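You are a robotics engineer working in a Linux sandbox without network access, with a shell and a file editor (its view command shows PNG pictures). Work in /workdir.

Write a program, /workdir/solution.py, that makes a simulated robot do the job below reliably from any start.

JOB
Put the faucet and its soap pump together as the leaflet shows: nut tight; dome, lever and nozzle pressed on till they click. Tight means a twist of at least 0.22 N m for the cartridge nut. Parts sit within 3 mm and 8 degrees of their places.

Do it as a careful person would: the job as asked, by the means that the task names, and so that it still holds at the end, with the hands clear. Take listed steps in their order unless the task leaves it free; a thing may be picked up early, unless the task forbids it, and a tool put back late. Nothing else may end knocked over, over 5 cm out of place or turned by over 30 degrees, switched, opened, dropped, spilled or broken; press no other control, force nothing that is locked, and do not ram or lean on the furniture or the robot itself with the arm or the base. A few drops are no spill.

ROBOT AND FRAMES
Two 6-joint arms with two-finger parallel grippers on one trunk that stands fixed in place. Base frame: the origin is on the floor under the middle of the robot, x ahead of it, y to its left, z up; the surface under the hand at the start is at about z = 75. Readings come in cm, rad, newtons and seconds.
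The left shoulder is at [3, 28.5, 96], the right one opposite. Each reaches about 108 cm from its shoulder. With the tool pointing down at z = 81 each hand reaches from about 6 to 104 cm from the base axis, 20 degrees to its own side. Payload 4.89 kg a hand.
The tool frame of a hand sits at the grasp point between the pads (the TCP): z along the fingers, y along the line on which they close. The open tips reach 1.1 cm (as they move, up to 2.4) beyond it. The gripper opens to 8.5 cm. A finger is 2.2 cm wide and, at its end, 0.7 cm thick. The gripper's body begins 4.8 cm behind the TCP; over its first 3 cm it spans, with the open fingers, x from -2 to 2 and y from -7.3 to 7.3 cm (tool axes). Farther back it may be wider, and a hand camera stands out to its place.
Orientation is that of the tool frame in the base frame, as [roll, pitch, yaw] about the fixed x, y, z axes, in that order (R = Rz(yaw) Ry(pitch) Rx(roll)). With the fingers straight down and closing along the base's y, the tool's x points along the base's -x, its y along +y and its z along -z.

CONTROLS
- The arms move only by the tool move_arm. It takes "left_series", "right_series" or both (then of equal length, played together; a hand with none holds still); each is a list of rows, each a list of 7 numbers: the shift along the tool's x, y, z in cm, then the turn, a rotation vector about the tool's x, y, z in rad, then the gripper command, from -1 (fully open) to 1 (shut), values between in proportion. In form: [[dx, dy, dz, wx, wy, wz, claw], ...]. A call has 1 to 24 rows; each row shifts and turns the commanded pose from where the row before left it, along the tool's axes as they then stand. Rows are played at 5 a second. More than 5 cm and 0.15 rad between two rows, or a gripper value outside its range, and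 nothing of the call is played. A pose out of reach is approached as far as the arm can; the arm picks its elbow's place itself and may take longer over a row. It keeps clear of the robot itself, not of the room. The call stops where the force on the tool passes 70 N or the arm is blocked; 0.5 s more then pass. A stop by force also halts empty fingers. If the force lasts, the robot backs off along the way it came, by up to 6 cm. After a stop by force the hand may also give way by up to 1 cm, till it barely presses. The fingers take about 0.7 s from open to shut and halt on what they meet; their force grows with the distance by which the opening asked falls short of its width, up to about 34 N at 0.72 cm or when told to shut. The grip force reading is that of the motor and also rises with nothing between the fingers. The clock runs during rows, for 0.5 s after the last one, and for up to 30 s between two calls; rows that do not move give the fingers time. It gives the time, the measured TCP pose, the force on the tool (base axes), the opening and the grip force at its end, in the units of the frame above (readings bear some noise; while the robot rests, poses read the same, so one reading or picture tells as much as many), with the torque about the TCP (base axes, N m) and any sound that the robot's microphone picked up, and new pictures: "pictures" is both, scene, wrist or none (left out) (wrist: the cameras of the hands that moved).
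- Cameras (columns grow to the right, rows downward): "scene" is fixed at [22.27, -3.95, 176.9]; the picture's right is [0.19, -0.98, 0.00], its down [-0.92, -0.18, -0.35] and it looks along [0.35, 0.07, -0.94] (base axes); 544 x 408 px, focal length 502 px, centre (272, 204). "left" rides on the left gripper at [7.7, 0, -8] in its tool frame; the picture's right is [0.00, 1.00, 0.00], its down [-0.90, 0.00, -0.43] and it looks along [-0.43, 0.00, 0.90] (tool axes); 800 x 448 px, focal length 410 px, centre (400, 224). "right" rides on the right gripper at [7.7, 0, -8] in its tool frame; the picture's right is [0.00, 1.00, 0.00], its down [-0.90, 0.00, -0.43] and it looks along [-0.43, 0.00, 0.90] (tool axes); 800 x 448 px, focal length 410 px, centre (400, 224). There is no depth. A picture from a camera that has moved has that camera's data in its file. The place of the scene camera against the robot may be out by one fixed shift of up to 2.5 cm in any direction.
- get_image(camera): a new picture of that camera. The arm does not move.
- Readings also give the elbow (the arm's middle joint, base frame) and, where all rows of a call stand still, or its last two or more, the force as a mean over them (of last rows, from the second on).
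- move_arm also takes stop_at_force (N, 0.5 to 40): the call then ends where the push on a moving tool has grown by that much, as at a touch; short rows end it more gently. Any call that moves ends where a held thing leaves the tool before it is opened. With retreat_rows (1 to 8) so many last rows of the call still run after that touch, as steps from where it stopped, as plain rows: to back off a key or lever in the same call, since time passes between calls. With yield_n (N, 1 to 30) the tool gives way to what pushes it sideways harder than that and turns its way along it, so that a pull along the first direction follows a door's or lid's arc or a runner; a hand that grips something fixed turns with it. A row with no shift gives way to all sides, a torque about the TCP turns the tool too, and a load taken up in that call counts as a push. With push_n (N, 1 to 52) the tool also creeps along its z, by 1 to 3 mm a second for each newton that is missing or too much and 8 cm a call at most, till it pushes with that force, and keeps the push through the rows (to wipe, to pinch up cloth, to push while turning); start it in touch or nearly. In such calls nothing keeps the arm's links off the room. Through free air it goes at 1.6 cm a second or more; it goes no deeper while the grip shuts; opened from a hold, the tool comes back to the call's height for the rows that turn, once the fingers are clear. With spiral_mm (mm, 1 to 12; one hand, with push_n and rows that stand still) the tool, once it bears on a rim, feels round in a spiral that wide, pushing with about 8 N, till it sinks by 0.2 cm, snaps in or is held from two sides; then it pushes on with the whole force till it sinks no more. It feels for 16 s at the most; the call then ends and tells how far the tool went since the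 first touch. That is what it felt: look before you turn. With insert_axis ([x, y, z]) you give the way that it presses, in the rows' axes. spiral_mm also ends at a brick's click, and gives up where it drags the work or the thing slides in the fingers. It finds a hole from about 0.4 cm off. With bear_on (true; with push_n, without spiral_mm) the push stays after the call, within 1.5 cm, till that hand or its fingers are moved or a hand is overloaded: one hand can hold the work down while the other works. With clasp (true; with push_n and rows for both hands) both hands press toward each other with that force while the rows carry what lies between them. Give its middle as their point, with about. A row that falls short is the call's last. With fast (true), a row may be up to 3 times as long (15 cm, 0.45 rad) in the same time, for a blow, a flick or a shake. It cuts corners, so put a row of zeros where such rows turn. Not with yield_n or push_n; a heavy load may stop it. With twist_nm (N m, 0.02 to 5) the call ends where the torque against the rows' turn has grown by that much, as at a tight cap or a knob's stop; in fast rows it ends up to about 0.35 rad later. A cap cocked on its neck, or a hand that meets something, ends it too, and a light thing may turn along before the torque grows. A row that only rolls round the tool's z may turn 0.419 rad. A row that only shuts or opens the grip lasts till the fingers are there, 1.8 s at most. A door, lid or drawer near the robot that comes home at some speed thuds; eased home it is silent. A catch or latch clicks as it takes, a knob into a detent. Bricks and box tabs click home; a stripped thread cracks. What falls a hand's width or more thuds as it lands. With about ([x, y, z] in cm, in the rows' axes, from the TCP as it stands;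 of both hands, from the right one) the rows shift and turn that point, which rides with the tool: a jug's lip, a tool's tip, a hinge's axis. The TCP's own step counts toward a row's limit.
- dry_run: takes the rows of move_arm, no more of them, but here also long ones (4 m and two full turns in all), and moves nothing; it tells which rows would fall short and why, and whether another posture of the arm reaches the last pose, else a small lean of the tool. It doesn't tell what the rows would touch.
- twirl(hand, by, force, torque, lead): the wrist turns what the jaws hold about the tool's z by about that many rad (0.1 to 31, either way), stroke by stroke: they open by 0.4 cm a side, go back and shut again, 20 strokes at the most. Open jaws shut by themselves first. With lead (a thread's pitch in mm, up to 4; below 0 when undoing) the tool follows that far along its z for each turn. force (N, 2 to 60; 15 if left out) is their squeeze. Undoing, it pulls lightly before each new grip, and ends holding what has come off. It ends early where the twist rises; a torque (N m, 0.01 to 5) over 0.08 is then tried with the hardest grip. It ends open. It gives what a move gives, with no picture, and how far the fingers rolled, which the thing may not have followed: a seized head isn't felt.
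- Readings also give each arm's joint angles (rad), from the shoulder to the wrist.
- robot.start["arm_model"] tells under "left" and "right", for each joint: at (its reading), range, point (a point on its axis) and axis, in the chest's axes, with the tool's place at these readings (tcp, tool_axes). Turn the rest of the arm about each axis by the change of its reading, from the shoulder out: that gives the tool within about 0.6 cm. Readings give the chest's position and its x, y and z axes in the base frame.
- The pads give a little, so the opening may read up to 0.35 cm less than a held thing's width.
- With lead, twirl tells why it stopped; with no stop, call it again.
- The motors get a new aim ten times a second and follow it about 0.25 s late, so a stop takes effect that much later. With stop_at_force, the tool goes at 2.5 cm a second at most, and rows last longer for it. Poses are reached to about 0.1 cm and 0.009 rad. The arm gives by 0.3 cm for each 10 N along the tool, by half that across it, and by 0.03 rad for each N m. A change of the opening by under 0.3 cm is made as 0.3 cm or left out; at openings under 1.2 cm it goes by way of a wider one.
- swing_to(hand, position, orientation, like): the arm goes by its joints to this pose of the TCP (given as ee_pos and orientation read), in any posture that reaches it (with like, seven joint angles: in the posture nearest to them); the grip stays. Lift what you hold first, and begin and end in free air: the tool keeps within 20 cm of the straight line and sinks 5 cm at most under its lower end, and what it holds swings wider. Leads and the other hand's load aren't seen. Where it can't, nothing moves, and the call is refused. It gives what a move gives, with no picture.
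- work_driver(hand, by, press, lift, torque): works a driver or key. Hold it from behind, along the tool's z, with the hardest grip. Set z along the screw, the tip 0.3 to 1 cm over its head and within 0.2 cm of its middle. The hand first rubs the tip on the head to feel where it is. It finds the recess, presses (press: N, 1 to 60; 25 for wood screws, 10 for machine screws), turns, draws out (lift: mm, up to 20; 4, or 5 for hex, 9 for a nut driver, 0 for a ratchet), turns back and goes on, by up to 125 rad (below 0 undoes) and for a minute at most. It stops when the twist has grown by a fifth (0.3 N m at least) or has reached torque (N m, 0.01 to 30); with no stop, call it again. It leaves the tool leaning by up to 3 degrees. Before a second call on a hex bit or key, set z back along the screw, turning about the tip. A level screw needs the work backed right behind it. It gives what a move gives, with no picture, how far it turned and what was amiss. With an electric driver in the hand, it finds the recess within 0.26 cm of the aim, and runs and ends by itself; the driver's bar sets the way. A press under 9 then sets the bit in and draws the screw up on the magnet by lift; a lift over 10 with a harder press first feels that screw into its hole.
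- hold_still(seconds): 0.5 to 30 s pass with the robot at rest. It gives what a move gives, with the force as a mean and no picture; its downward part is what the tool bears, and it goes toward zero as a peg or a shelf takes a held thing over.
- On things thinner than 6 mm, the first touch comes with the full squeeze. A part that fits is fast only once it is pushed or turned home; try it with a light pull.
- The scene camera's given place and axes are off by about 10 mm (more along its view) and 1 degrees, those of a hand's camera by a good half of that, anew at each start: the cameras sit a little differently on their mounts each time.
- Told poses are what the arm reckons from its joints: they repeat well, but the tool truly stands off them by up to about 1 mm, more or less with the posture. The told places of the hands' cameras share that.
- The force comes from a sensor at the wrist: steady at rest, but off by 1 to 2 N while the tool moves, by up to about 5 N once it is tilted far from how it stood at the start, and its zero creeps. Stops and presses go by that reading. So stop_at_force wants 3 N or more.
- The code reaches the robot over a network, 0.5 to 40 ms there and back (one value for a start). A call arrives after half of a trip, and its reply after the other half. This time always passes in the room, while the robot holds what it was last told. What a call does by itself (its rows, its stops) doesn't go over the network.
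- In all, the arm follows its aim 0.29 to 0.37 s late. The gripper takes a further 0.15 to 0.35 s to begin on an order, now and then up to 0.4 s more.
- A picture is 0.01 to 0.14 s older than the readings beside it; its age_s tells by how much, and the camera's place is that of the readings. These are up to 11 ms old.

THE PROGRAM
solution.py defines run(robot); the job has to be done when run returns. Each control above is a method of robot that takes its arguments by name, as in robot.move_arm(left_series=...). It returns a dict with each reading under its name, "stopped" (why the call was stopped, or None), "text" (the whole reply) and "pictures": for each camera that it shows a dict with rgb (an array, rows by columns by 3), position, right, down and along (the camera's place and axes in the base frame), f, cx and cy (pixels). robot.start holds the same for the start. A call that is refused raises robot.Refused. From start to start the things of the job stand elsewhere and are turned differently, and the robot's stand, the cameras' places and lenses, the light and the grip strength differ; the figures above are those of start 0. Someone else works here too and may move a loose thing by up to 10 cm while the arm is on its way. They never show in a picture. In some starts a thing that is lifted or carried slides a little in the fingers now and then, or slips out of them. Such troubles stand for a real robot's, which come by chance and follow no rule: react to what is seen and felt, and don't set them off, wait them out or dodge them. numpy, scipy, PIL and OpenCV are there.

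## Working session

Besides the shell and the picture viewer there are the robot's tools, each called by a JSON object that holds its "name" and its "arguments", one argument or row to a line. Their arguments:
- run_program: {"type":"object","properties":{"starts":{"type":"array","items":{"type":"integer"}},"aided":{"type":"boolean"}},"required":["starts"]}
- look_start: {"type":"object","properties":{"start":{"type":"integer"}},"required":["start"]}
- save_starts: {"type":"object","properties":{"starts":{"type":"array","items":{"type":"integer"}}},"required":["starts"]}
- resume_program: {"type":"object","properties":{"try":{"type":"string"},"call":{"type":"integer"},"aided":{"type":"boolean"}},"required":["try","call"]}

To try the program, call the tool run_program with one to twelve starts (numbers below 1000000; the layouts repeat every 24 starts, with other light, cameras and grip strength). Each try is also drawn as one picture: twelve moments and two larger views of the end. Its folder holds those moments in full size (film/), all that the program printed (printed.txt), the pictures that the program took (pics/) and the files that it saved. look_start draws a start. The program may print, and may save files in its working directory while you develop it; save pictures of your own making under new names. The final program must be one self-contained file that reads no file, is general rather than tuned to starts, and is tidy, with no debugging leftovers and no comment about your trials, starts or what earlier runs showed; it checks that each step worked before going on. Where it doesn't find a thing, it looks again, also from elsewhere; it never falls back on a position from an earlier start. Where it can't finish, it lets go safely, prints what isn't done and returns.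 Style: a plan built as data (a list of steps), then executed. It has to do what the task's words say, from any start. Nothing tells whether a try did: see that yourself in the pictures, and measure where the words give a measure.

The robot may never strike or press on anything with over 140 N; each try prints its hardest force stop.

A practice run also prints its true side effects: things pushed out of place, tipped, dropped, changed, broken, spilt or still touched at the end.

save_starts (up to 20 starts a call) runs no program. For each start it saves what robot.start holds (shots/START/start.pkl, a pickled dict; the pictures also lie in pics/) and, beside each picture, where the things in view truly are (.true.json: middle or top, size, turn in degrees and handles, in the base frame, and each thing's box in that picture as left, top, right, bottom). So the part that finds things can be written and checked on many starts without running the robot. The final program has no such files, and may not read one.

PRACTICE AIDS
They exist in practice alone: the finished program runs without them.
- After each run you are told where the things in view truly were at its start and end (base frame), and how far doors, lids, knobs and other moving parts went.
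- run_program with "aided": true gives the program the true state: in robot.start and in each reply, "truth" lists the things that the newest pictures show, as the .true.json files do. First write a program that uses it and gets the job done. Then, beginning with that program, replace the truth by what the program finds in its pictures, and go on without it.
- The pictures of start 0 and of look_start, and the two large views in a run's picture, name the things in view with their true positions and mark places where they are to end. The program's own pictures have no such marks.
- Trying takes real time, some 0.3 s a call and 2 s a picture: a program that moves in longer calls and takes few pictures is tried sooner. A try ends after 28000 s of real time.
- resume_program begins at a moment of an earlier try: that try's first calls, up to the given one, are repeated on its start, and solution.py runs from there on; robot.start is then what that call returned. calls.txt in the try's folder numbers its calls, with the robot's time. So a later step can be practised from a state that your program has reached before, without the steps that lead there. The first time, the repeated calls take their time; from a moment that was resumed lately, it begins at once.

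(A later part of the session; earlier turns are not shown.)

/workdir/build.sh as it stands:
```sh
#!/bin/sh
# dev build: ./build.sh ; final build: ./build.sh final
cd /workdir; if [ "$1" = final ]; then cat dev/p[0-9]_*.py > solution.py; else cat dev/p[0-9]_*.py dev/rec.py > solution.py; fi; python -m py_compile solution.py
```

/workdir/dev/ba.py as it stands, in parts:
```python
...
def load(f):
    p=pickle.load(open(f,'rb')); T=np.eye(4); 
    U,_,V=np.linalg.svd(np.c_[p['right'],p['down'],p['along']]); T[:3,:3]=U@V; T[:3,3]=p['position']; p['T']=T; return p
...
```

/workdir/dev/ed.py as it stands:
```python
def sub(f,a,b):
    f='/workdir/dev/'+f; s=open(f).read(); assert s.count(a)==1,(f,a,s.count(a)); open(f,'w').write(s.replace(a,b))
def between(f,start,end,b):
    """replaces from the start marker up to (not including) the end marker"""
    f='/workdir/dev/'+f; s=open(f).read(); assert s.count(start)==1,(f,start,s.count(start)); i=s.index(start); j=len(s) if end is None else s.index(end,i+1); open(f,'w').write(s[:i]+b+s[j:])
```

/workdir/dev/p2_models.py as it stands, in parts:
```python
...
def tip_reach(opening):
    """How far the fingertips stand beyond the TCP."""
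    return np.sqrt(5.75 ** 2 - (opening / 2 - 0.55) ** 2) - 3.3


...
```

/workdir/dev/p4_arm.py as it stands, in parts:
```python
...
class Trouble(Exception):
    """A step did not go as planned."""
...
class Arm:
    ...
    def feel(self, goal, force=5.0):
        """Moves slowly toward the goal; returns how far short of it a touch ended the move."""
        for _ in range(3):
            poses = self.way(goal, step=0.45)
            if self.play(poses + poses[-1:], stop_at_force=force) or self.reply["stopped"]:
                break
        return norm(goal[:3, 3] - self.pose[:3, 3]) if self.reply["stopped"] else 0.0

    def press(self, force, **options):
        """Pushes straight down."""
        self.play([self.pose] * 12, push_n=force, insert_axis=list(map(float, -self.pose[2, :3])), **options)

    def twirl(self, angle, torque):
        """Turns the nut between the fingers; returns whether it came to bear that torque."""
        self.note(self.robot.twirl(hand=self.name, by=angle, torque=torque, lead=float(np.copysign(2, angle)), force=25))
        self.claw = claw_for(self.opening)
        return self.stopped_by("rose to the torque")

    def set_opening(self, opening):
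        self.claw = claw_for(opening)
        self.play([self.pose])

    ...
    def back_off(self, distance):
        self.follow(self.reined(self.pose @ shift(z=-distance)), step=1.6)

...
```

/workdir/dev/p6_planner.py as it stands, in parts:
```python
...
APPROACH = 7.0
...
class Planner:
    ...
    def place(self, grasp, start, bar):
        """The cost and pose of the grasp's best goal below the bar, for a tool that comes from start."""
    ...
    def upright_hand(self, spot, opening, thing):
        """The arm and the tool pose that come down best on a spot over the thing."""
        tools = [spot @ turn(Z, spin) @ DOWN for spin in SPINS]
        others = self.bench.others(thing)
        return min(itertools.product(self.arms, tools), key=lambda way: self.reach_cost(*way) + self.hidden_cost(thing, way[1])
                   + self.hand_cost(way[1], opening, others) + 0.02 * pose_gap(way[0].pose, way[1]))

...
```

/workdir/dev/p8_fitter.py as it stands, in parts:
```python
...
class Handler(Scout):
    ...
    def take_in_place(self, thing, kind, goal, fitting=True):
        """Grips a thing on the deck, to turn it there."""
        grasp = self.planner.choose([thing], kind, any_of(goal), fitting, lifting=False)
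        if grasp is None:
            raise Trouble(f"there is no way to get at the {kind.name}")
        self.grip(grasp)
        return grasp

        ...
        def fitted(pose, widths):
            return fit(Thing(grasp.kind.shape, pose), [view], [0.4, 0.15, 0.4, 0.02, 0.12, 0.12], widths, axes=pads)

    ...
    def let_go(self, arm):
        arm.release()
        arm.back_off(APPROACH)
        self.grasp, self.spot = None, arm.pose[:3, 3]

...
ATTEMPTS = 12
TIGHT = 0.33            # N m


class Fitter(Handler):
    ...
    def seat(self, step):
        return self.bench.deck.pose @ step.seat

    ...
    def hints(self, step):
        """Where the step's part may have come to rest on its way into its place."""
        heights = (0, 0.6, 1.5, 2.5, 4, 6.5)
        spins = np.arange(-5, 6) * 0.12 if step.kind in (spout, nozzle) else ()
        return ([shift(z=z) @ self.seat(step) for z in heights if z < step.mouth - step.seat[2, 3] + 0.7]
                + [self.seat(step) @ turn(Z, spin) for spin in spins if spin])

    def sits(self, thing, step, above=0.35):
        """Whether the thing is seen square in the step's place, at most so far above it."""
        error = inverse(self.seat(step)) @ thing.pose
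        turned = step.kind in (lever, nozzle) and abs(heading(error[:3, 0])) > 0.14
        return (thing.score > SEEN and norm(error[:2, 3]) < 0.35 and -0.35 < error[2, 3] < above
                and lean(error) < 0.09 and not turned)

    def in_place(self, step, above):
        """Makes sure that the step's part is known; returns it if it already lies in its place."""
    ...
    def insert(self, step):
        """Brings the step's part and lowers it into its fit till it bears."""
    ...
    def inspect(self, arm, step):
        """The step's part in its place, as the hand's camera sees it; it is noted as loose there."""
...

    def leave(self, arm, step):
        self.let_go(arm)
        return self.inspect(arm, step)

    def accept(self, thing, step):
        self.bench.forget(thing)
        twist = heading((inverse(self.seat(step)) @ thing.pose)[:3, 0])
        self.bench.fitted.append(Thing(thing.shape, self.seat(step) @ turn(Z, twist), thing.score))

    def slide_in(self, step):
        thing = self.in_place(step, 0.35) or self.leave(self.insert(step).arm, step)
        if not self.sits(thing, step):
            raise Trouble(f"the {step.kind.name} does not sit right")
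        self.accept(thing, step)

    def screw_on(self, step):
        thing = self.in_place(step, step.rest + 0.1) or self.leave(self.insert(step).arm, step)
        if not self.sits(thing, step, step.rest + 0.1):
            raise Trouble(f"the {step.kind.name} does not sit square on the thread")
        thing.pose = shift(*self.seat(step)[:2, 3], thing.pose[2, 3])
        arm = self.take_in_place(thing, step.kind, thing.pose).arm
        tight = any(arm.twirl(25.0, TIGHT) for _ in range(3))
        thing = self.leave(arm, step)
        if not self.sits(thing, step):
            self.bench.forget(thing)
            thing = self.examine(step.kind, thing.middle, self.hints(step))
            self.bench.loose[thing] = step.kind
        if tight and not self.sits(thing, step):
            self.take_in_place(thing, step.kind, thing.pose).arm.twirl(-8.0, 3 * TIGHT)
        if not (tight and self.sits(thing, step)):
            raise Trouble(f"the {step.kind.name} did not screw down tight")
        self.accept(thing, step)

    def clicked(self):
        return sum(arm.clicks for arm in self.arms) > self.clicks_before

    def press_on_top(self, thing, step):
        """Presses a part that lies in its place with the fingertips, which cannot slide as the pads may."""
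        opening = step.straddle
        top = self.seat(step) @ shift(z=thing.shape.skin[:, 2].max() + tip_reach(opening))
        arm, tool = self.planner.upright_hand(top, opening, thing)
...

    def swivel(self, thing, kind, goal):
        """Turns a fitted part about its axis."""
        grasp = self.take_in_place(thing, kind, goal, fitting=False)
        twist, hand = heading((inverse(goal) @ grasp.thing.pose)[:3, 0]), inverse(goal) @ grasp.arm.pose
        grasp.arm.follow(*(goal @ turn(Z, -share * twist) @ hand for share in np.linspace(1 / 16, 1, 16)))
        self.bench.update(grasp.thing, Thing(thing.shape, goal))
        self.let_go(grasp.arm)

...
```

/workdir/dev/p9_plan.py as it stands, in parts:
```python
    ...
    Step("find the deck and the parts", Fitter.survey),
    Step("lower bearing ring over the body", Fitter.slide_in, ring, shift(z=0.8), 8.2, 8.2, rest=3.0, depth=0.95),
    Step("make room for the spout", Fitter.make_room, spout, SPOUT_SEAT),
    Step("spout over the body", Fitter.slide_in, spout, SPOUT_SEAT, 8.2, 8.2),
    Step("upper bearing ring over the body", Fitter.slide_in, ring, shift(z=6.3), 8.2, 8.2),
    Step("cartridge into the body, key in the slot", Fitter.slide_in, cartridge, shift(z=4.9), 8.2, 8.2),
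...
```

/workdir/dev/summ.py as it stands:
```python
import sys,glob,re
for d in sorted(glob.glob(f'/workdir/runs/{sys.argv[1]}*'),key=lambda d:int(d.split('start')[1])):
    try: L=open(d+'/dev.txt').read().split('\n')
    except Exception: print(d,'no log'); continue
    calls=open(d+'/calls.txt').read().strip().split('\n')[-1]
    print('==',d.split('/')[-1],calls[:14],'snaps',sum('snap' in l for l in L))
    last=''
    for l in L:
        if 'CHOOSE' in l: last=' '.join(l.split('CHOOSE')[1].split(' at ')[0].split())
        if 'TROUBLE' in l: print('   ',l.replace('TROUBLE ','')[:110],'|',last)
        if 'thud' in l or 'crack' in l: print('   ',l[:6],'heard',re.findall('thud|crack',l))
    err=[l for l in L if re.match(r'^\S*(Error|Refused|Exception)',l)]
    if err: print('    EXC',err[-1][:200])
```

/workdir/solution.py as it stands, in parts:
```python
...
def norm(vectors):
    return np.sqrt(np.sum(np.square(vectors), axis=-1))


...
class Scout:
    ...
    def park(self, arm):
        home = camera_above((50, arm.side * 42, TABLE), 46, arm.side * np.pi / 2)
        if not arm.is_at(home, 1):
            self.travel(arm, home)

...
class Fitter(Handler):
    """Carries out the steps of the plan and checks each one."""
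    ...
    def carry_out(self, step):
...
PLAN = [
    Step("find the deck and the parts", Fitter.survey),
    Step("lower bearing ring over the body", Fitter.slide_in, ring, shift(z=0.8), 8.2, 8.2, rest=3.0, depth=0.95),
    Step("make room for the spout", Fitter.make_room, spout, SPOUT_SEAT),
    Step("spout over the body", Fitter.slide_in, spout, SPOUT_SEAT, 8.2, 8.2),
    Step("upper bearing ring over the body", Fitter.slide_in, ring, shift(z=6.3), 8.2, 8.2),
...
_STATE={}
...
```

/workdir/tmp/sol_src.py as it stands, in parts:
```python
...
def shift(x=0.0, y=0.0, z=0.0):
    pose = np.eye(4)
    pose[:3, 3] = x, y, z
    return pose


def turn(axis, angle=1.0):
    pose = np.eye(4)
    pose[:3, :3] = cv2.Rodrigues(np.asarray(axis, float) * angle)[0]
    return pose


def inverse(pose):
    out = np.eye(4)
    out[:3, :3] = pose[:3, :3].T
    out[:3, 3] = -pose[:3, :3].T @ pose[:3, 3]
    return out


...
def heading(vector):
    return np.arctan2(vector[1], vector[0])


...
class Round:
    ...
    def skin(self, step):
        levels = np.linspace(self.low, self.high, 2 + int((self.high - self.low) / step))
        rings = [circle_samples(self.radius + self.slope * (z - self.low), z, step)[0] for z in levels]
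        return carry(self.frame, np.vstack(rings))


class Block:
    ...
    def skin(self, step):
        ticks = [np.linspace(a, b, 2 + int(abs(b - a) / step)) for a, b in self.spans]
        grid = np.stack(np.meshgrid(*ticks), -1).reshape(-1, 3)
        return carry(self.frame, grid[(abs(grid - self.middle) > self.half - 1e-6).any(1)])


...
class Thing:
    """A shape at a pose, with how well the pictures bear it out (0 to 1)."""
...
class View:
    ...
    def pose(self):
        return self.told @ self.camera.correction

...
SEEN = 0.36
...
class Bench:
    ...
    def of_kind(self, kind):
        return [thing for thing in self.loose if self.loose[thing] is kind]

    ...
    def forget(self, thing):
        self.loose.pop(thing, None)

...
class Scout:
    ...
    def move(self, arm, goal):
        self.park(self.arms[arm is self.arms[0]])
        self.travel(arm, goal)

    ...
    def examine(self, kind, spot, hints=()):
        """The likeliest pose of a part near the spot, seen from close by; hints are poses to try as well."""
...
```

```bash
cd /workdir && python - <<'E'
import sys; sys.path.insert(0,'dev')
from ed import *
between('p8_fitter.py',"    def leave(self, arm, step):","    def swivel(self, thing, kind, goal):",'''    def leave(self, arm, step):
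        self.let_go(arm)
        return self.inspect(arm, step)

    def verify(self, thing, step):
        """The step's part, looked at from several sides if one look has not shown it in its place."""
        if not self.sits(thing, step):
            self.bench.forget(thing)
            thing = self.examine(step.kind, thing.middle, self.hints(step))
            if thing.score < SEEN:
                raise Trouble(f"the {step.kind.name} is not seen in its place")
            self.bench.loose[thing] = step.kind
        return thing

    def accept(self, thing, step):
        self.bench.forget(thing)
        twist = heading((inverse(self.seat(step)) @ thing.pose)[:3, 0])
        self.bench.fitted.append(Thing(thing.shape, self.seat(step) @ turn(Z, twist), thing.score))

    def clicked(self):
        return sum(arm.clicks for arm in self.arms) > self.clicks_before

    def press_on_top(self, thing, step, *forces):
        """Presses a part into its place with the fingertips, which cannot slide as the pads may."""
        opening = step.straddle
        top = self.seat(step) @ shift(z=thing.shape.skin[:, 2].max() + tip_reach(opening))
        arm, tool = self.planner.upright_hand(top, opening, thing)
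        arm.set_opening(opening)
        self.move(arm, shift(z=step.mouth - step.seat[2, 3] + 1.2) @ tool)
        arm.feel(shift(z=-0.3) @ tool)
        for force in forces:
            if not self.clicked():
                arm.press(force)
        self.bench.forget(thing)
        arm.back_off(APPROACH)
        return self.inspect(arm, step)

    def stuck(self, step):
        """The step's part if it hangs short of its place where the fingertips can push it on."""
        for thing in self.bench.of_kind(step.kind):
            x, y, z = (inverse(self.seat(step)) @ thing.pose)[:3, 3]
            if step.straddle and np.hypot(x, y) < 0.5 and 0.35 <= z < step.mouth - step.seat[2, 3]:
                return thing
        return None

    def slide_in(self, step):
        thing = self.in_place(step, 0.35) or self.stuck(step) or self.verify(self.leave(self.insert(step).arm, step), step)
        if thing is self.stuck(step):
            thing = self.verify(self.press_on_top(thing, step, 10), step)
        if not self.sits(thing, step):
            raise Trouble(f"the {step.kind.name} does not sit right")
        self.accept(thing, step)

    def screw_on(self, step):
        thing = self.in_place(step, step.rest + 0.1) or self.leave(self.insert(step).arm, step)
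        if not self.sits(thing, step, step.rest + 0.1):
            raise Trouble(f"the {step.kind.name} does not sit square on the thread")
        thing.pose = shift(*self.seat(step)[:2, 3], thing.pose[2, 3])
        arm = self.take_in_place(thing, step.kind, thing.pose).arm
        tight = any(arm.twirl(25.0, TIGHT) for _ in range(3))
        thing = self.verify(self.leave(arm, step), step)
        if tight and not self.sits(thing, step):
            self.take_in_place(thing, step.kind, thing.pose).arm.twirl(-8.0, 3 * TIGHT)
        if not (tight and self.sits(thing, step)):
            raise Trouble(f"the {step.kind.name} did not screw down tight")
        self.accept(thing, step)

    def snap_on(self, step):
        thing = self.in_place(step, step.rest + 0.2)
        if thing and not self.clicked():
            thing = self.press_on_top(thing, step, *SNAP)
        if not self.clicked():
            arm = self.insert(step).arm
            if not self.clicked():
                arm.press(22)
            thing = self.leave(arm, step)
        if not self.clicked() and self.sits(thing, step, step.rest + 0.2):
            thing = self.press_on_top(thing, step, *SNAP)
        if not (thing and self.clicked()):
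            raise Trouble(f"the {step.kind.name} did not click into its place")
        self.accept(thing, step)

''')
sub('p8_fitter.py',"TIGHT = 0.33            # N m\n","TIGHT = 0.33            # N m\nSNAP = 24, 38           # N\n")
sub('p9_plan.py','ring, shift(z=0.8), 8.2, 8.2, rest=3.0, depth=0.95),','ring, shift(z=0.8), 8.2, 8.2,\n         rest=3.0, depth=0.95, straddle=4.5),')
sub('p9_plan.py','ring, shift(z=6.3), 8.2, 8.2),','ring, shift(z=6.3), 8.2, 8.2, straddle=4.5),')
E
./build.sh && python dev/names.py
```

```text
long lines [1200, 1237, 1269]
```

```bash
cd /workdir && awk 'length>120{print FILENAME":"FNR": "length}' dev/p[0-9]_*.py; cat dev/names.py
```

```text
dev/p2_models.py:110: 121
dev/p2_models.py:114: 122
dev/p3_vision.py:281: 121
dev/p3_vision.py:286: 122
dev/p4_arm.py:155: 125
dev/p4_arm.py:175: 121
dev/p5_bench.py:32: 121
dev/p5_bench.py:94: 121
dev/p6_planner.py:72: 125
dev/p6_planner.py:119: 126
dev/p6_planner.py:156: 127
dev/p6_planner.py:188: 132
dev/p7_scout.py:68: 121
dev/p7_scout.py:100: 122
dev/p8_fitter.py:79: 122
dev/p8_fitter.py:340: 123
dev/p8_fitter.py:406: 125
"""crude undefined/unused-name check"""
import ast,sys,builtins,re
src=open('/workdir/solution.py').read().split('# ---- development wrapper')[0]; tree=ast.parse(src)
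defs={}
for n in ast.walk(tree):
    if isinstance(n,(ast.FunctionDef,ast.ClassDef)): defs[n.name]=n.lineno
for n in tree.body:
    if isinstance(n,ast.Assign):
        for t in ast.walk(n):
            if isinstance(t,ast.Name) and isinstance(t.ctx,ast.Store): defs[t.id]=n.lineno
for k in defs:
    if len(re.findall(r'\b'+k+r'\b',src))<2: print('unused',k)
stored={n.id for n in ast.walk(tree) if isinstance(n,ast.Name) and isinstance(n.ctx,ast.Store)}|{a.arg for a in ast.walk(tree) if isinstance(a,ast.arg)}|set(defs)|set(dir(builtins))|{(a.asname or a.name) for n in ast.walk(tree) if isinstance(n,(ast.Import,ast.ImportFrom)) for a in n.names}|{n.name for n in ast.walk(tree) if isinstance(n,ast.ExceptHandler)}
for n in ast.walk(tree):
    if isinstance(n,ast.Name) and n.id not in stored: print('undefined',n.id,n.lineno)
attrs=set(defs)|{n.attr for n in ast.walk(tree) if isinstance(n,ast.Attribute) and isinstance(n.ctx,ast.Store)}|{n.target.id for n in ast.walk(tree) if isinstance(n,ast.AnnAssign)}
for n in ast.walk(tree):
    if isinstance(n,ast.Attribute) and n.attr not in attrs:
        base=n.value.id if isinstance(n.value,ast.Name) else n.value.attr if isinstance(n.value,ast.Attribute) else ''
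        if base in('self','arm','bench','planner','grasp','view','thing','kind','step','fitter'): print('attr?',base,n.attr,n.lineno)
print('long lines',[i+1 for i,l in enumerate(src.split('\n')) if len(l)>125])
```

{"name": "run_program", "arguments": {
  "starts": [43,31,46,47]
}}

```text
start 43: the program ran to its end; ended at 1005 s after 354 calls; force stops 0; side effects: none; picture: runs/024_start43/film.png
truly, at the start (base frame, cm): bearing ring middle [91.4, -33.5, 75.4], turned -109.0 degrees; bearing ring middle [55.7, -22.1, 75.4], turned -89.0 degrees; swivel spout middle [72.3, 15.0, 78.3], turned -147.0 degrees; faucet cartridge middle [78.5, -17.0, 78.2], turned -151.0 degrees; soap pump middle [59.9, 32.9, 77.9], turned -156.0 degrees; cartridge nut middle [70.2, -18.3, 75.9], turned -144.0 degrees; dome cover middle [66.6, -30.5, 76.3], turned -113.0 degrees; faucet lever middle [56.2, -7.2, 76.9], turned 124.0 degrees; pump nozzle middle [80.8, 31.2, 76.2], turned 120.0 degrees; pump block middle [72.0, 30.5, 76.0], turned -90.0 degrees; spout rest middle [66.2, 19.7, 77.5], turned -98.0 degrees; kick board clip middle [55.8, -40.5, 75.7], turned -90.0 degrees
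truly, at the end (base frame, cm): bearing ring middle [66.5, 3.5, 83.2], turned -61.0 degrees; swivel spout middle [59.1, 3.6, 87.6], turned -91.0 degrees; soap pump middle [66.5, -7.5, 83.1], turned 48.0 degrees; dome cover middle [66.5, 3.5, 90.4], turned -90.0 degrees; faucet lever middle [63.3, 3.5, 94.0], turned -90.0 degrees; pump nozzle middle [64.2, -7.5, 85.8], turned -90.0 degrees; oak kick board middle [63.0, -49.9, 80.4], turned -180.0 degrees; kick board clip middle [55.8, -40.5, 75.7], turned -90.0 degrees; board rest middle [63.0, -49.2, 76.3], turned 180.0 degrees; kick board clip middle [68.8, -40.5, 75.7], turned -90.0 degrees; pump block middle [72.0, 30.5, 76.0], turned -90.0 degrees; cabinet floor panel middle [63.0, -70.5, 76.9], turned -90.0 degrees
The faucet and its soap pump are assembled.

start 31: the program ran to its end; ended at 929 s after 341 calls; force stops 0; side effects: none; picture: runs/024_start31/film.png
truly, at the start (base frame, cm): bearing ring middle [62.0, -2.1, 75.4], turned 142.0 degrees; bearing ring middle [64.1, -25.0, 75.4], turned -138.0 degrees; swivel spout middle [63.0, 1.0, 77.9], turned 7.0 degrees; faucet cartridge middle [54.7, -21.2, 78.2], turned 11.0 degrees; soap pump middle [66.6, 32.9, 77.9], turned -111.0 degrees; cartridge nut middle [79.2, -16.5, 75.9], turned -73.0 degrees; dome cover middle [83.3, 5.8, 76.3], turned 121.0 degrees; faucet lever middle [89.2, -28.4, 76.9], turned -35.0 degrees; pump nozzle middle [53.0, 15.4, 76.2], turned -12.0 degrees; spout rest middle [71.0, 20.5, 77.5], turned -90.0 degrees
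truly, at the end (base frame, cm): bearing ring middle [71.5, 3.5, 88.7], turned 112.0 degrees; bearing ring middle [71.5, 3.4, 83.2], turned -109.0 degrees; swivel spout middle [64.1, 3.5, 87.6], turned -90.0 degrees; soap pump middle [71.5, -7.5, 83.1], turned -112.0 degrees; dome cover middle [71.5, 3.5, 90.4], turned 120.0 degrees; faucet lever middle [68.3, 3.4, 94.0], turned -90.0 degrees; pump nozzle middle [69.2, -7.5, 85.8], turned -90.0 degrees; oak kick board middle [68.0, -49.9, 80.4], turned -180.0 degrees; kick board clip middle [60.8, -40.5, 75.7], turned -90.0 degrees; board rest middle [68.0, -49.2, 76.3], turned 180.0 degrees; kick board clip middle [73.8, -40.5, 75.7], turned -90.0 degrees
The faucet and its soap pump are assembled.

start 46: the program ran to its end; ended at 766 s after 266 calls; force stops 0; side effects: none; picture: runs/024_start46/film.png
truly, at the start (base frame, cm): bearing ring middle [46.7, -17.0, 75.4], turned -138.0 degrees; bearing ring middle [41.2, -25.5, 75.4], turned -100.0 degrees; swivel spout middle [63.5, 5.0, 76.9], turned 36.0 degrees; faucet cartridge middle [70.0, -16.0, 78.2], turned 102.0 degrees; soap pump middle [70.3, -7.8, 77.9], turned -53.0 degrees; cartridge nut middle [51.6, -31.2, 75.9], turned -17.0 degrees; dome cover middle [64.2, -25.6, 76.3], turned -155.0 degrees; faucet lever middle [38.4, -46.3, 76.9], turned -6.0 degrees; pump nozzle middle [41.5, 7.2, 76.2], turned -1.0 degrees; spout rest middle [56.0, 10.6, 77.5], turned -90.0 degrees; pump block middle [62.0, 20.5, 76.0], turned -90.0 degrees; kick board clip middle [45.8, -50.5, 75.7], turned -90.0 degrees; kick board clip middle [58.8, -50.5, 75.7], turned -90.0 degrees; oak kick board middle [53.0, -59.9, 80.4], turned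 -180.0 degrees; faucet leaflet middle [85.3, -11.6, 88.3], turned -89.0 degrees
truly, at the end (base frame, cm): bearing ring middle [56.5, -6.5, 88.7], turned -139.0 degrees; bearing ring middle [56.5, -6.5, 83.2], turned -69.0 degrees; swivel spout middle [49.1, -6.7, 87.6], turned -88.0 degrees; faucet cartridge middle [56.3, -6.5, 90.2], turned -89.0 degrees; soap pump middle [56.5, -17.4, 83.1], turned -31.0 degrees; cartridge nut middle [56.5, -6.5, 90.1], turned 0.0 degrees; dome cover middle [56.5, -6.5, 90.4], turned -125.0 degrees; faucet lever middle [53.4, -6.5, 94.0], turned -90.0 degrees; pump nozzle middle [54.3, -17.5, 85.8], turned -89.0 degrees; oak kick board middle [53.0, -59.9, 80.4], turned -180.0 degrees; kick board clip middle [45.8, -50.5, 75.7], turned -90.0 degrees; kick board clip middle [58.8, -50.5, 75.7], turned -90.0 degrees; board rest middle [53.0, -59.2, 76.3], turned -180.0 degrees; pump block middle [62.0, 20.5, 76.0], turned -90.0 degrees
The faucet and its soap pump are assembled.

start 47: the program ran to its end; ended at 743 s after 264 calls; force stops 0; side effects: none; picture: runs/024_start47/film.png
truly, at the start (base frame, cm): bearing ring middle [62.7, -30.2, 75.4], turned -105.0 degrees; bearing ring middle [45.1, -36.0, 75.4], turned -180.0 degrees; swivel spout middle [55.7, 7.6, 80.4], turned -66.0 degrees; faucet cartridge middle [72.8, -35.1, 78.2], turned -143.0 degrees; soap pump middle [61.7, 23.8, 77.9], turned -152.0 degrees; cartridge nut middle [47.8, -27.1, 75.9], turned 37.0 degrees; dome cover middle [65.7, -43.7, 76.3], turned 92.0 degrees; faucet lever middle [76.3, -44.8, 76.9], turned -24.0 degrees; pump nozzle middle [52.3, 20.9, 76.2], turned 136.0 degrees; spout rest middle [56.0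, 7.7, 77.5], turned -66.0 degrees; pump block middle [63.4, 20.4, 76.0], turned -87.0 degrees; kick board clip middle [58.8, -50.5, 75.7], turned -90.0 degrees; kick board clip middle [45.8, -50.5, 75.7], turned -90.0 degrees; oak kick board middle [53.0, -59.9, 80.4], turned -180.0 degrees
truly, at the end (base frame, cm): bearing ring middle [56.5, -6.5, 88.7], turned -105.0 degrees; bearing ring middle [56.5, -6.5, 83.2], turned -150.0 degrees; swivel spout middle [49.1, -6.6, 87.6], turned -89.0 degrees; soap pump middle [56.5, -17.5, 83.1], turned -165.0 degrees; dome cover middle [56.5, -6.5, 90.4], turned 123.0 degrees; faucet lever middle [53.4, -6.6, 94.0], turned -89.0 degrees; pump nozzle middle [54.2, -17.7, 85.8], turned -87.0 degrees; oak kick board middle [53.0, -59.9, 80.4], turned -180.0 degrees; kick board clip middle [45.8, -50.5, 75.7], turned -90.0 degrees; kick board clip middle [58.8, -50.5, 75.7], turned -90.0 degrees; board rest middle [53.0, -59.2, 76.3], turned -180.0 degrees; pump block middle [63.4, 20.4, 76.0], turned -87.0 degrees
The faucet and its soap pump are assembled.
```

```bash
cd /workdir && python dev/summ.py 024 && grep -v "  fit" runs/024_start43/dev.txt | cut -c1-200 | sed -n 1,60p
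```

```text
== 024_start31 341 929.1 s mo snaps 3
    [67] the spout is no longer between the fingers | spout right cost 8.4
    [185] the part slipped out of the fingers | cartridge nut right cost 3.4
== 024_start43 354 1005.5 s m snaps 3
    [124] the cartridge nut is no longer between the fingers | cartridge nut right cost 3.3
    [214] the part slipped out of the fingers | soap pump left cost 2.7
    [252] the part slipped out of the fingers | soap pump left cost 24.7
== 024_start46 266 765.8 s mo snaps 3
== 024_start47 264 742.8 s mo snaps 3
    [101] the cartridge or something near it lies differently than it seemed | cartridge right cost 3.6
    [107] the cartridge is not where it was | cartridge right cost 2.8
[0] STEP find the deck and the parts 0
[45] STEP lower bearing ring over the body 0
[45] CHOOSE bearing ring right cost 3.2 at [ 55.7  -22.13  75.01] open 1.4 grip 0 slant 0.0 goal [67.  3. 83.] 0.0 spin -180.0 slide [0. 0.] cpu 1.5
[49] move_arm r 13 {'stop_at_force': 5.0} pos [55.68, -22.13, 78.72] F [-0.3, -0.6, -0.7] w 6.52 0.0 
[50] move_arm r 5 {'stop_at_force': 5.0} pos [55.69, -22.15, 77.21] F [-0.4, 0.3, -0.9] w 6.52 0.1 
[52] move_arm r 1 {} pos [55.68, -22.15, 77.22] F [-0.7, 0.1, -1.0] w 5.04 35.8 
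[58] move_arm r 3 {'stop_at_force': 5.0} pos [66.49, 3.45, 92.86] F [-0.2, -0.4, -1.2] w 5.04 35.6 
[59] move_arm r 17 {'stop_at_force': 5.0} pos [66.51, 3.44, 85.97] F [0.7, -1.4, 0.8] w 5.04 35.5 
[60] move_arm r 1 {} pos [66.52, 3.43, 85.96] F [0.1, -0.1, -0.7] w 5.98 0.0 
[62] STEP make room for the spout 0
[62] STEP spout over the body 0
[62] CHOOSE spout left cost 5.5 at [76.6   8.2  75.51] open 1.4 grip 0 slant 8.0 goal [67.  3. 84.] 0.0 spin 30.0 slide [0. 0.] cpu 1.3
[67] move_arm l 13 {'stop_at_force': 5.0} pos [76.68, 8.78, 80.37] F [-0.2, 0.1, 0.5] w 6.52 0.0 
[68] move_arm l 5 {'stop_at_force': 5.0} pos [76.4, 8.76, 78.9] F [0.0, -0.3, -0.1] w 6.52 0.1 
[70] move_arm l 1 {} pos [76.39, 8.76, 78.91] F [-0.4, -0.6, 0.1] w 5.04 35.7 
[78] move_arm l 3 {'stop_at_force': 5.0} pos [66.74, 3.64, 93.99] F [-0.2, -0.3, -2.0] w 5.04 35.6 
[79] move_arm l 18 {'stop_at_force': 5.0} pos [66.71, 3.6, 87.12] F [-0.1, -0.6, -1.2] w 5.04 35.9 stopped in row 18 (left hand): touch
[80] move_arm l 1 {} pos [66.71, 3.6, 87.13] F [0.2, -0.3, 0.4] w 6.01 0.1 
[82] STEP upper bearing ring over the body 0
[82] CHOOSE bearing ring right cost 3.4 at [ 91.47 -33.6   74.95] open 1.4 grip 0 slant 0.0 goal [67.  3. 88.] 0.0 spin 180.0 slide [0. 0.] cpu 0.5
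[87] move_arm r 13 {'stop_at_force': 5.0} pos [91.51, -33.62, 78.71] F [-0.5, 0.0, -0.4] w 6.52 0.0 
[88] move_arm r 5 {'stop_at_force': 5.0} pos [91.51, -33.62, 77.23] F [0.5, 0.4, -1.2] w 6.52 0.0 
[90] move_arm r 1 {} pos [91.51, -33.61, 77.24] F [0.5, 0.2, -1.2] w 5.18 35.2 
[96] move_arm r 3 {'stop_at_force': 5.0} pos [66.57, 3.53, 92.77] F [0.1, 0.6, -1.1] w 5.18 35.6 
[97] move_arm r 7 {'stop_at_force': 5.0} pos [66.64, 3.56, 90.44] F [0.2, -0.3, 0.7] w 5.18 35.7 stopped in row 7 (right hand): touch
[98] move_arm r 1 {} pos [66.64, 3.56, 90.43] F [0.5, -0.2, -0.2] w 6.08 0.2 
[100] STEP cartridge into the body, key in the slot 0
[100] CHOOSE cartridge right cost 3.4 at [ 78.7  -17.28  75.  ] open 1.4 grip 0 slant 1.0 goal [67.  3. 87.] 0.0 spin 15.0 slide [0. 0.] cpu 0.4
[104] move_arm r 13 {'stop_at_force': 5.0} pos [78.46, -17.2, 82.69] F [-1.2, -0.1, -0.6] w 3.56 0.1 
[105] move_arm r 5 {'stop_at_force': 5.0} pos [78.52, -17.31, 81.22] F [-0.1, -0.7, -0.4] w 3.56 0.0 
[107] move_arm r 1 {} pos [78.52, -17.31, 81.23] F [-0.1, -0.7, -0.5] w 2.16 36.1 
[113] move_arm r 3 {'stop_at_force': 5.0} pos [66.5, 3.39, 96.83] F [-0.7, 0.0, -0.8] w 2.16 35.7 
[114] move_arm r 10 {'stop_at_force': 5.0} pos [66.42, 3.48, 93.26] F [0.1, -0.7, 0.4] w 2.16 36.1 stopped in row 10 (right hand): touch
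[115] move_arm r 1 {} pos [66.42, 3.48, 93.26] F [-0.3, -1.0, -0.5] w 3.02 0.0 
[117] STEP cartridge nut screwed tight 0
[117] CHOOSE cartridge nut right cost 3.3 at [ 70.17 -18.35  74.97] open 1.4 grip 0 slant 0.0 goal [67.  3. 89.] 0.0 spin -120.0 slide [0. 0.] cpu 1.3
[118] move_arm r 1 {} pos [66.35, 3.51, 100.22] F [0.6, -0.2, -1.5] w 6.23 0.0 
[122] move_arm r 13 {'stop_at_force': 5.0} pos [70.15, -18.42, 78.89] F [-0.2, -1.1, -1.7] w 6.23 0.1 
[123] move_arm r 5 {'stop_at_force': 5.0} pos [70.16, -18.36, 77.4] F [-0.2, 0.6, -0.9] w 6.23 0.2 
[124] TROUBLE the cartridge nut is no longer between the fingers
[136] EXAMINE cartridge nut at [ 77.51 -14.01  75.84] -> 0.83 [ 77.51 -14.    75.85] lean 1.0 cpu 3
[136] CHOOSE cartridge nut right cost 3.3 at [ 77.5  -14.    74.95] open 1.4 grip 0 slant 1.0 goal [67.  3. 89.] 0.0 spin 30.0 slide [0. 0.] cpu 0.6
[140] move_arm r 13 {'stop_at_force': 5.0} pos [77.54, -14.1, 78.91] F [-0.1, -0.3, -0.9] w 6.23 0.1 
[141] move_arm r 5 {'stop_at_force': 5.0} pos [77.5, -13.99, 77.43] F [-0.3, -0.5, -0.4] w 6.23 0.0 
[143] move_arm r 1 {} pos [77.52, -13.96, 77.45] F [-0.7, 0.1, -0.8] w 4.9 35.3 
[149] move_arm r 10 {'stop_at_force': 5.0} pos [66.46, 3.41, 93.16] F [-0.3, -0.1, 0.3] w 4.9 35.5 
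[150] move_arm r 6 {'stop_at_force': 5.0} pos [66.48, 3.44, 92.07] F [0.3, -0.5, 0.2] w 4.9 35.2 stopped in row 6 (right hand): touch
[151] move_arm r 1 {} pos [66.48, 3.44, 92.07] F [0.1, -0.5, -0.9] w 5.8 0.1 
[153] CHOOSE cartridge nut right cost 3.6 at [66.52  3.39 89.48] open 1.4 grip 0 slant 0.0 goal [67.  3. 89.] 0.0 spin -150.0 slide [0. 0.] cpu 0.8
[157] move_arm r 13 {'stop_at_force': 5.0} pos [66.52, 3.41, 93.4] F [0.0, -0.8, -0.3] w 6.26 0.0 
[158] move_arm r 5 {'stop_at_force': 5.0} pos [66.5, 3.39, 92.03] F [0.5, -0.8, -0.9] w 6.26 0.0 
[160] move_arm r 1 {} pos [66.56, 3.47, 92.03] F [0.0, -1.1, -1.1] w 4.9 35.6 
[161] twirl r 0 {'hand': 'right', 'by': 25.0, 'torque': 0.33, 'lead': 2.0, 'force': 25} pos [66.45, 3.43, 91.61] F [-0.6, -1.1, -1.3] w 7.27 0.0 fingers rolled: 18.326 / strokes: 7
[162] twirl r 0 {'hand': 'right', 'by': 25.0, 'torque': 0.33, 'lead': 2.0, 'force': 25} pos [66.47, 3.45, 91.65] F [-0.3, -0.1, -0.6] w 7.27 0.0 fingers rolled: 0.646 / strokes: 2 / stopped: the twist
[163] move_arm r 1 {} pos [66.47, 3.45, 91.65] F [0.1, -0.1, -0.8] w 8.17 0.1 
[165] STEP dome pressed on 0
[165] CHOOSE dome right cost 3.0 at [ 66.6  -30.51  75.01] open 1.4 grip 0 slant 0.0 goal [67.  3. 89.] 0.0 spin -180.0 slide [0. 0.] cpu 0.9
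[169] move_arm r 13 {'stop_at_force': 5.0} pos [66.49, -30.65, 78.87] F [0.0, -0.6, -0.5] w 7.09 0.0 
[170] move_arm r 5 {'stop_at_force': 5.0} pos [66.53, -30.59, 77.4] F [-0.6, -0.8, -0.2] w 7.09 0.0 
[172] move_arm r 1 {} pos [66.57, -30.59, 77.41] F [-0.3, -0.3, -0.4] w 5.65 35.8 
```

View /workdir/runs/024_start43/film.png

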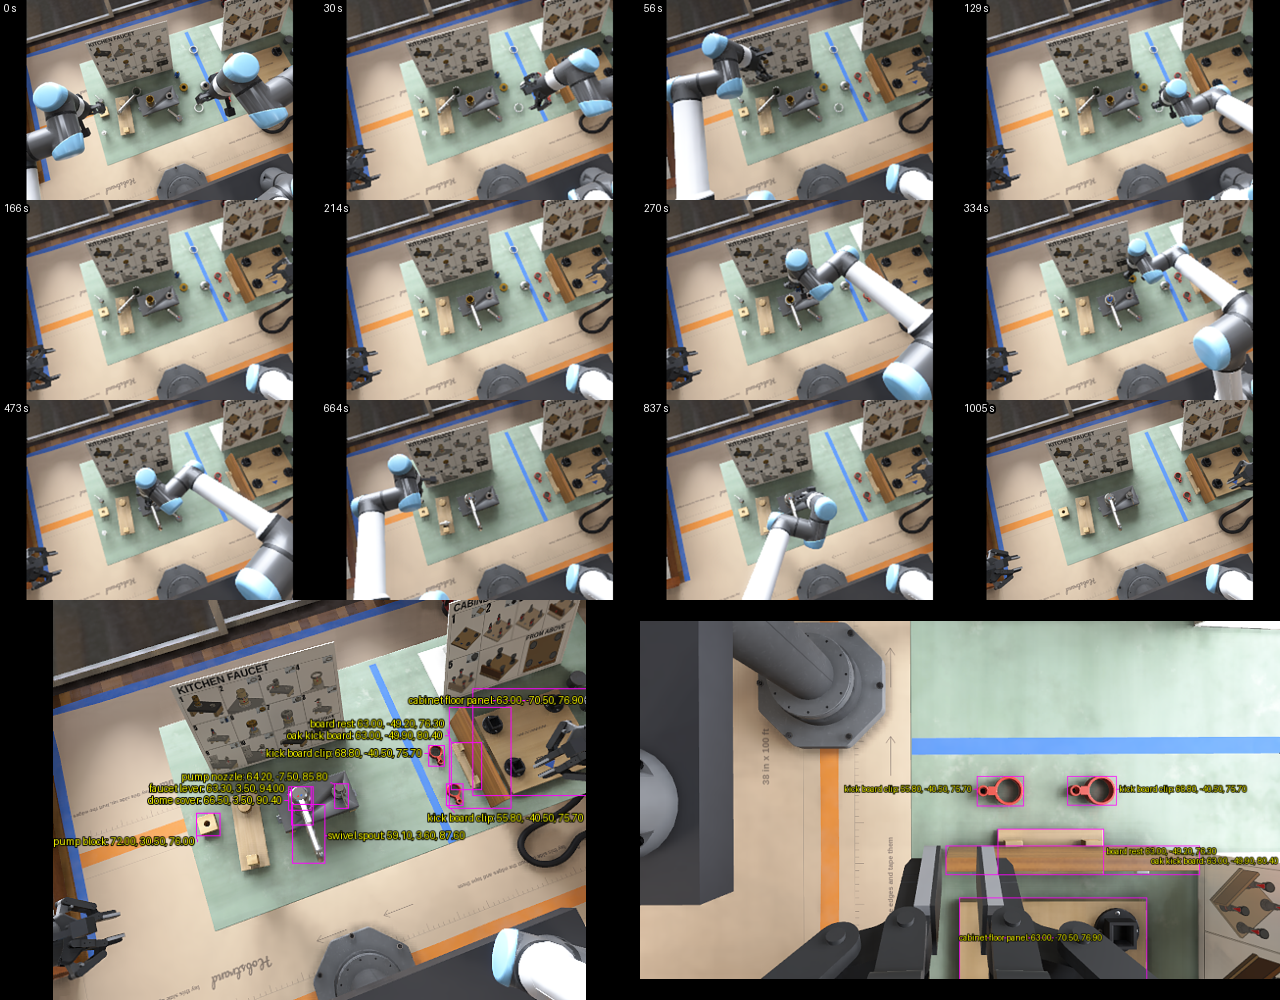

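```bash
cd /workdir && ./build.sh && python - <<'E'
import pickle
log=pickle.load(open('/workdir/runs/023_start43/log.pkl','rb'))
st=log[0][2]
extra={k:st[k] for k in ('arm_model','chest position')}
import numpy as np
def plain(o):
    if isinstance(o,dict): return {k:plain(v) for k,v in o.items()}
    if isinstance(o,(list,tuple,np.ndarray)): return [plain(v) for v in o]
    return o.item() if hasattr(o,'item') else o
open('/workdir/solution.py','a').write(f'''
_EXTRA={plain(extra)!r}
_run0=_run
def _run(robot):
    robot.start={{**_EXTRA,**robot.start}}
    f=Fitter(robot)
    f.carry_out(PLAN[0])
    step=PLAN[1]
    for t in f.bench.of_kind(ring):
        if norm(t.middle-f.seat(step)[:3,3])<4: f.bench.forget(t)
    t=f.examine(ring,f.seat(step)[:3,3]+Z,f.hints(step)); f.bench.loose[t]=ring
    _STATE['busy']=True
    f.carry_out(step)
    print('done',len(f.bench.fitted))
    for arm in f.arms: f.park(arm)
''')
E
sed -n 58,64p runs/023_start43/calls.txt | cut -c1-150
```

```text
58 153.2 s move_arm
59 154.5 s move_arm
60 156.4 s move_arm
61 156.5 s get_image
62 162.0 s move_arm
63 165.8 s move_arm
64 165.8 s get_image
```

{"name": "resume_program", "arguments": {
  "try": "023_start43",
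  "call": 60
}}

```text
start 43: the program ran to its end; ended at 516 s after 134 calls; force stops 0; side effects: none; picture: runs/025_start43/film.png
truly, at the start (base frame, cm): bearing ring middle [91.4, -33.5, 75.4], turned -109.0 degrees; bearing ring middle [55.7, -22.1, 75.4], turned -89.0 degrees; swivel spout middle [72.3, 15.0, 78.3], turned -147.0 degrees; faucet cartridge middle [78.5, -17.0, 78.2], turned -151.0 degrees; soap pump middle [59.9, 32.9, 77.9], turned -156.0 degrees; cartridge nut middle [70.2, -18.3, 75.9], turned -144.0 degrees; dome cover middle [66.6, -30.5, 76.3], turned -113.0 degrees; faucet lever middle [56.2, -7.2, 76.9], turned 124.0 degrees; pump nozzle middle [80.8, 31.2, 76.2], turned 120.0 degrees; pump block middle [72.0, 30.5, 76.0], turned -90.0 degrees; spout rest middle [66.2, 19.7, 77.5], turned -98.0 degrees; kick board clip middle [55.8, -40.5, 75.7], turned -90.0 degrees
truly, at the end (base frame, cm): bearing ring middle [91.4, -33.5, 75.4], turned -109.0 degrees; bearing ring middle [66.5, 3.5, 83.6], turned -57.0 degrees; swivel spout middle [72.3, 15.0, 78.3], turned -147.0 degrees; faucet cartridge middle [78.5, -17.0, 78.2], turned -151.0 degrees; soap pump middle [59.9, 32.9, 77.9], turned -156.0 degrees; cartridge nut middle [70.2, -18.3, 75.9], turned -144.0 degrees; dome cover middle [66.6, -30.5, 76.3], turned -113.0 degrees; faucet lever middle [56.2, -7.2, 76.9], turned 124.0 degrees; pump nozzle middle [80.8, 31.2, 76.2], turned 120.0 degrees; oak kick board middle [63.0, -49.9, 80.4], turned -180.0 degrees; kick board clip middle [55.8, -40.5, 75.7], turned -90.0 degrees; board rest middle [63.0, -49.2, 76.3], turned 180.0 degrees; kick board clip middle [68.8, -40.5, 75.7], turned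 -90.0 degrees; pump block middle [72.0, 30.5, 76.0], turned -90.0 degrees; cabinet floor panel middle [63.0, -70.5, 76.9], turned -90.0 degrees
done 1
```

```bash
cd /workdir && cut -c1-220 runs/025_start43/dev.txt
```

```text
[0] STEP find the deck and the parts 156
[50] EXAMINE bearing ring at [58.06 -6.32 77.42] -> 0.29 [63.47 -1.01 84.33] lean 65.0 cpu 6
[57] EXAMINE bearing ring at [ 84.46 -52.75  77.49] -> 0.37 [ 87.63 -49.79  77.35] lean 87.0 cpu 5
[64] EXAMINE bearing ring at [ 99.59 -18.15  77.67] -> 0.53 [ 99.74 -18.48  77.56] lean 65.0 cpu 5
[71] EXAMINE bearing ring at [66.54  3.38 83.8 ] -> 0.78 [66.48  3.45 83.73] lean 0.0 cpu 1
[71] STEP lower bearing ring over the body 0
[72] move_arm r 1 {} pos [69.5, -0.4, 99.99] F [-0.1, 0.2, -1.1] w 4.54 0.0 
[74] move_arm r 21 {'stop_at_force': 5.0} pos [66.51, 3.39, 86.46] F [-1.4, -0.8, 0.4] w 4.57 0.5 stopped in row 20 (right hand): touch
[75] move_arm r 12 {'push_n': 10, 'insert_axis': [-0.0029999955000020247, -0.003592629694411733, 0.9999890464594494]} pos [66.53, 3.4, 86.45] F [-2.9, -2.3, 9.0] w 4.57 1.2 
[78]   fit RING 0.75 moved [0.05 0.08 0.1 ] [ 0.2 -0.1  0. ] in deck [0.05 0.08 0.9 ]
[78]   fit RING 0.89 moved [0.05 0.02 0.13] [ 1.1 -0.8 -0.1] in deck [0.05 0.02 1.53]
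[85] EXAMINE bearing ring at [66.49  3.37 83.93] -> 0.77 [66.5   3.42 83.75] lean 0.0 cpu 2
[85] TROUBLE the bearing ring does not sit right
[86] move_arm r 1 {} pos [69.52, -0.31, 100.01] F [-1.0, -0.2, -1.5] w 4.54 0.2 
[88] move_arm r 21 {'stop_at_force': 5.0} pos [66.51, 3.39, 86.43] F [-1.1, -0.4, 0.2] w 4.57 0.7 stopped in row 21 (right hand): touch
[89] move_arm r 12 {'push_n': 10, 'insert_axis': [0.008999878500492074, -0.0015925884144791006, 0.9999582320522786]} pos [66.53, 3.41, 86.43] F [-3.1, -2.9, 9.1] w 4.57 1.5 
[92]   fit RING 0.79 moved [0.06 0.06 0.02] [ 0.3 -0.3 -0. ] in deck [0.06 0.06 0.82]
[92]   fit RING 0.9 moved [0.05 0.   0.1 ] [ 1.1 -0.8 -0. ] in deck [0.05 0.   1.5 ]
[98] EXAMINE bearing ring at [66.49  3.39 83.9 ] -> 0.77 [66.47  3.44 83.75] lean 0.0 cpu 2
[98] TROUBLE the bearing ring does not sit right
[99] move_arm r 1 {} pos [69.49, -0.36, 100.02] F [-1.4, -0.1, -0.2] w 4.54 0.1 
[101] move_arm r 21 {'stop_at_force': 5.0} pos [66.53, 3.37, 86.46] F [-1.2, -1.1, -0.1] w 4.57 0.9 stopped in row 20 (right hand): touch
[102] move_arm r 12 {'push_n': 10, 'insert_axis': [0.0019999986666669337, -0.0055926132503008995, 0.9999823611856191]} pos [66.55, 3.36, 86.46] F [-2.0, -2.7, 8.7] w 4.57 1.7 
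[105]   fit RING 0.76 moved [0.04 0.06 0.02] [ 0.2 -0.1  0. ] in deck [0.04 0.06 0.82]
[105]   fit RING 0.88 moved [0.04 0.   0.1 ] [ 1.1 -0.5 -0. ] in deck [0.04 0.   1.5 ]
[112] EXAMINE bearing ring at [66.5   3.39 83.9 ] -> 0.76 [66.49  3.42 83.75] lean 0.0 cpu 2
[112] TROUBLE the bearing ring does not sit right
[113] move_arm r 1 {} pos [69.52, -0.33, 99.99] F [-0.8, 0.3, -0.8] w 4.54 0.0 
[115] move_arm r 21 {'stop_at_force': 5.0} pos [66.54, 3.43, 86.42] F [-1.6, -1.3, -0.5] w 4.57 0.6 stopped in row 20 (right hand): touch
[116] move_arm r 12 {'push_n': 10, 'insert_axis': [-0.0, -0.003592645861305984, 0.9999935464270333]} pos [66.54, 3.45, 86.41] F [-1.7, -0.3, 10.5] w 4.57 1.9 
[119]   fit RING 0.79 moved [ 0.06  0.04 -0.03] [ 0.3 -0.3 -0. ] in deck [0.06 0.04 0.77]
[119]   fit RING 0.9 moved [ 0.05 -0.    0.1 ] [ 1.  -0.7 -0. ] in deck [ 0.05 -0.    1.5 ]
[125] EXAMINE bearing ring at [66.49  3.39 83.9 ] -> 0.77 [66.48  3.42 83.74] lean 0.0 cpu 3
[125] TROUBLE the bearing ring does not sit right
[126] move_arm r 1 {} pos [69.54, -0.41, 99.99] F [-1.1, -0.4, -0.5] w 4.54 0.0 
[128] move_arm r 21 {'stop_at_force': 5.0} pos [66.54, 3.39, 86.45] F [-1.2, -0.6, 0.7] w 4.57 0.4 stopped in row 21 (right hand): touch
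[129] move_arm r 12 {'push_n': 10, 'insert_axis': [0.004999979166692709, 0.003592600953326277, 0.9999810465337444]} pos [66.56, 3.4, 86.45] F [-3.0, -2.2, 9.8] w 4.57 1.5 
[132]   fit RING 0.78 moved [ 0.03  0.08 -0.01] [ 0.2 -0.2  0. ] in deck [0.03 0.08 0.79]
[132]   fit RING 0.87 moved [0.04 0.03 0.09] [ 1.1 -0.6 -0. ] in deck [0.04 0.03 1.49]
```

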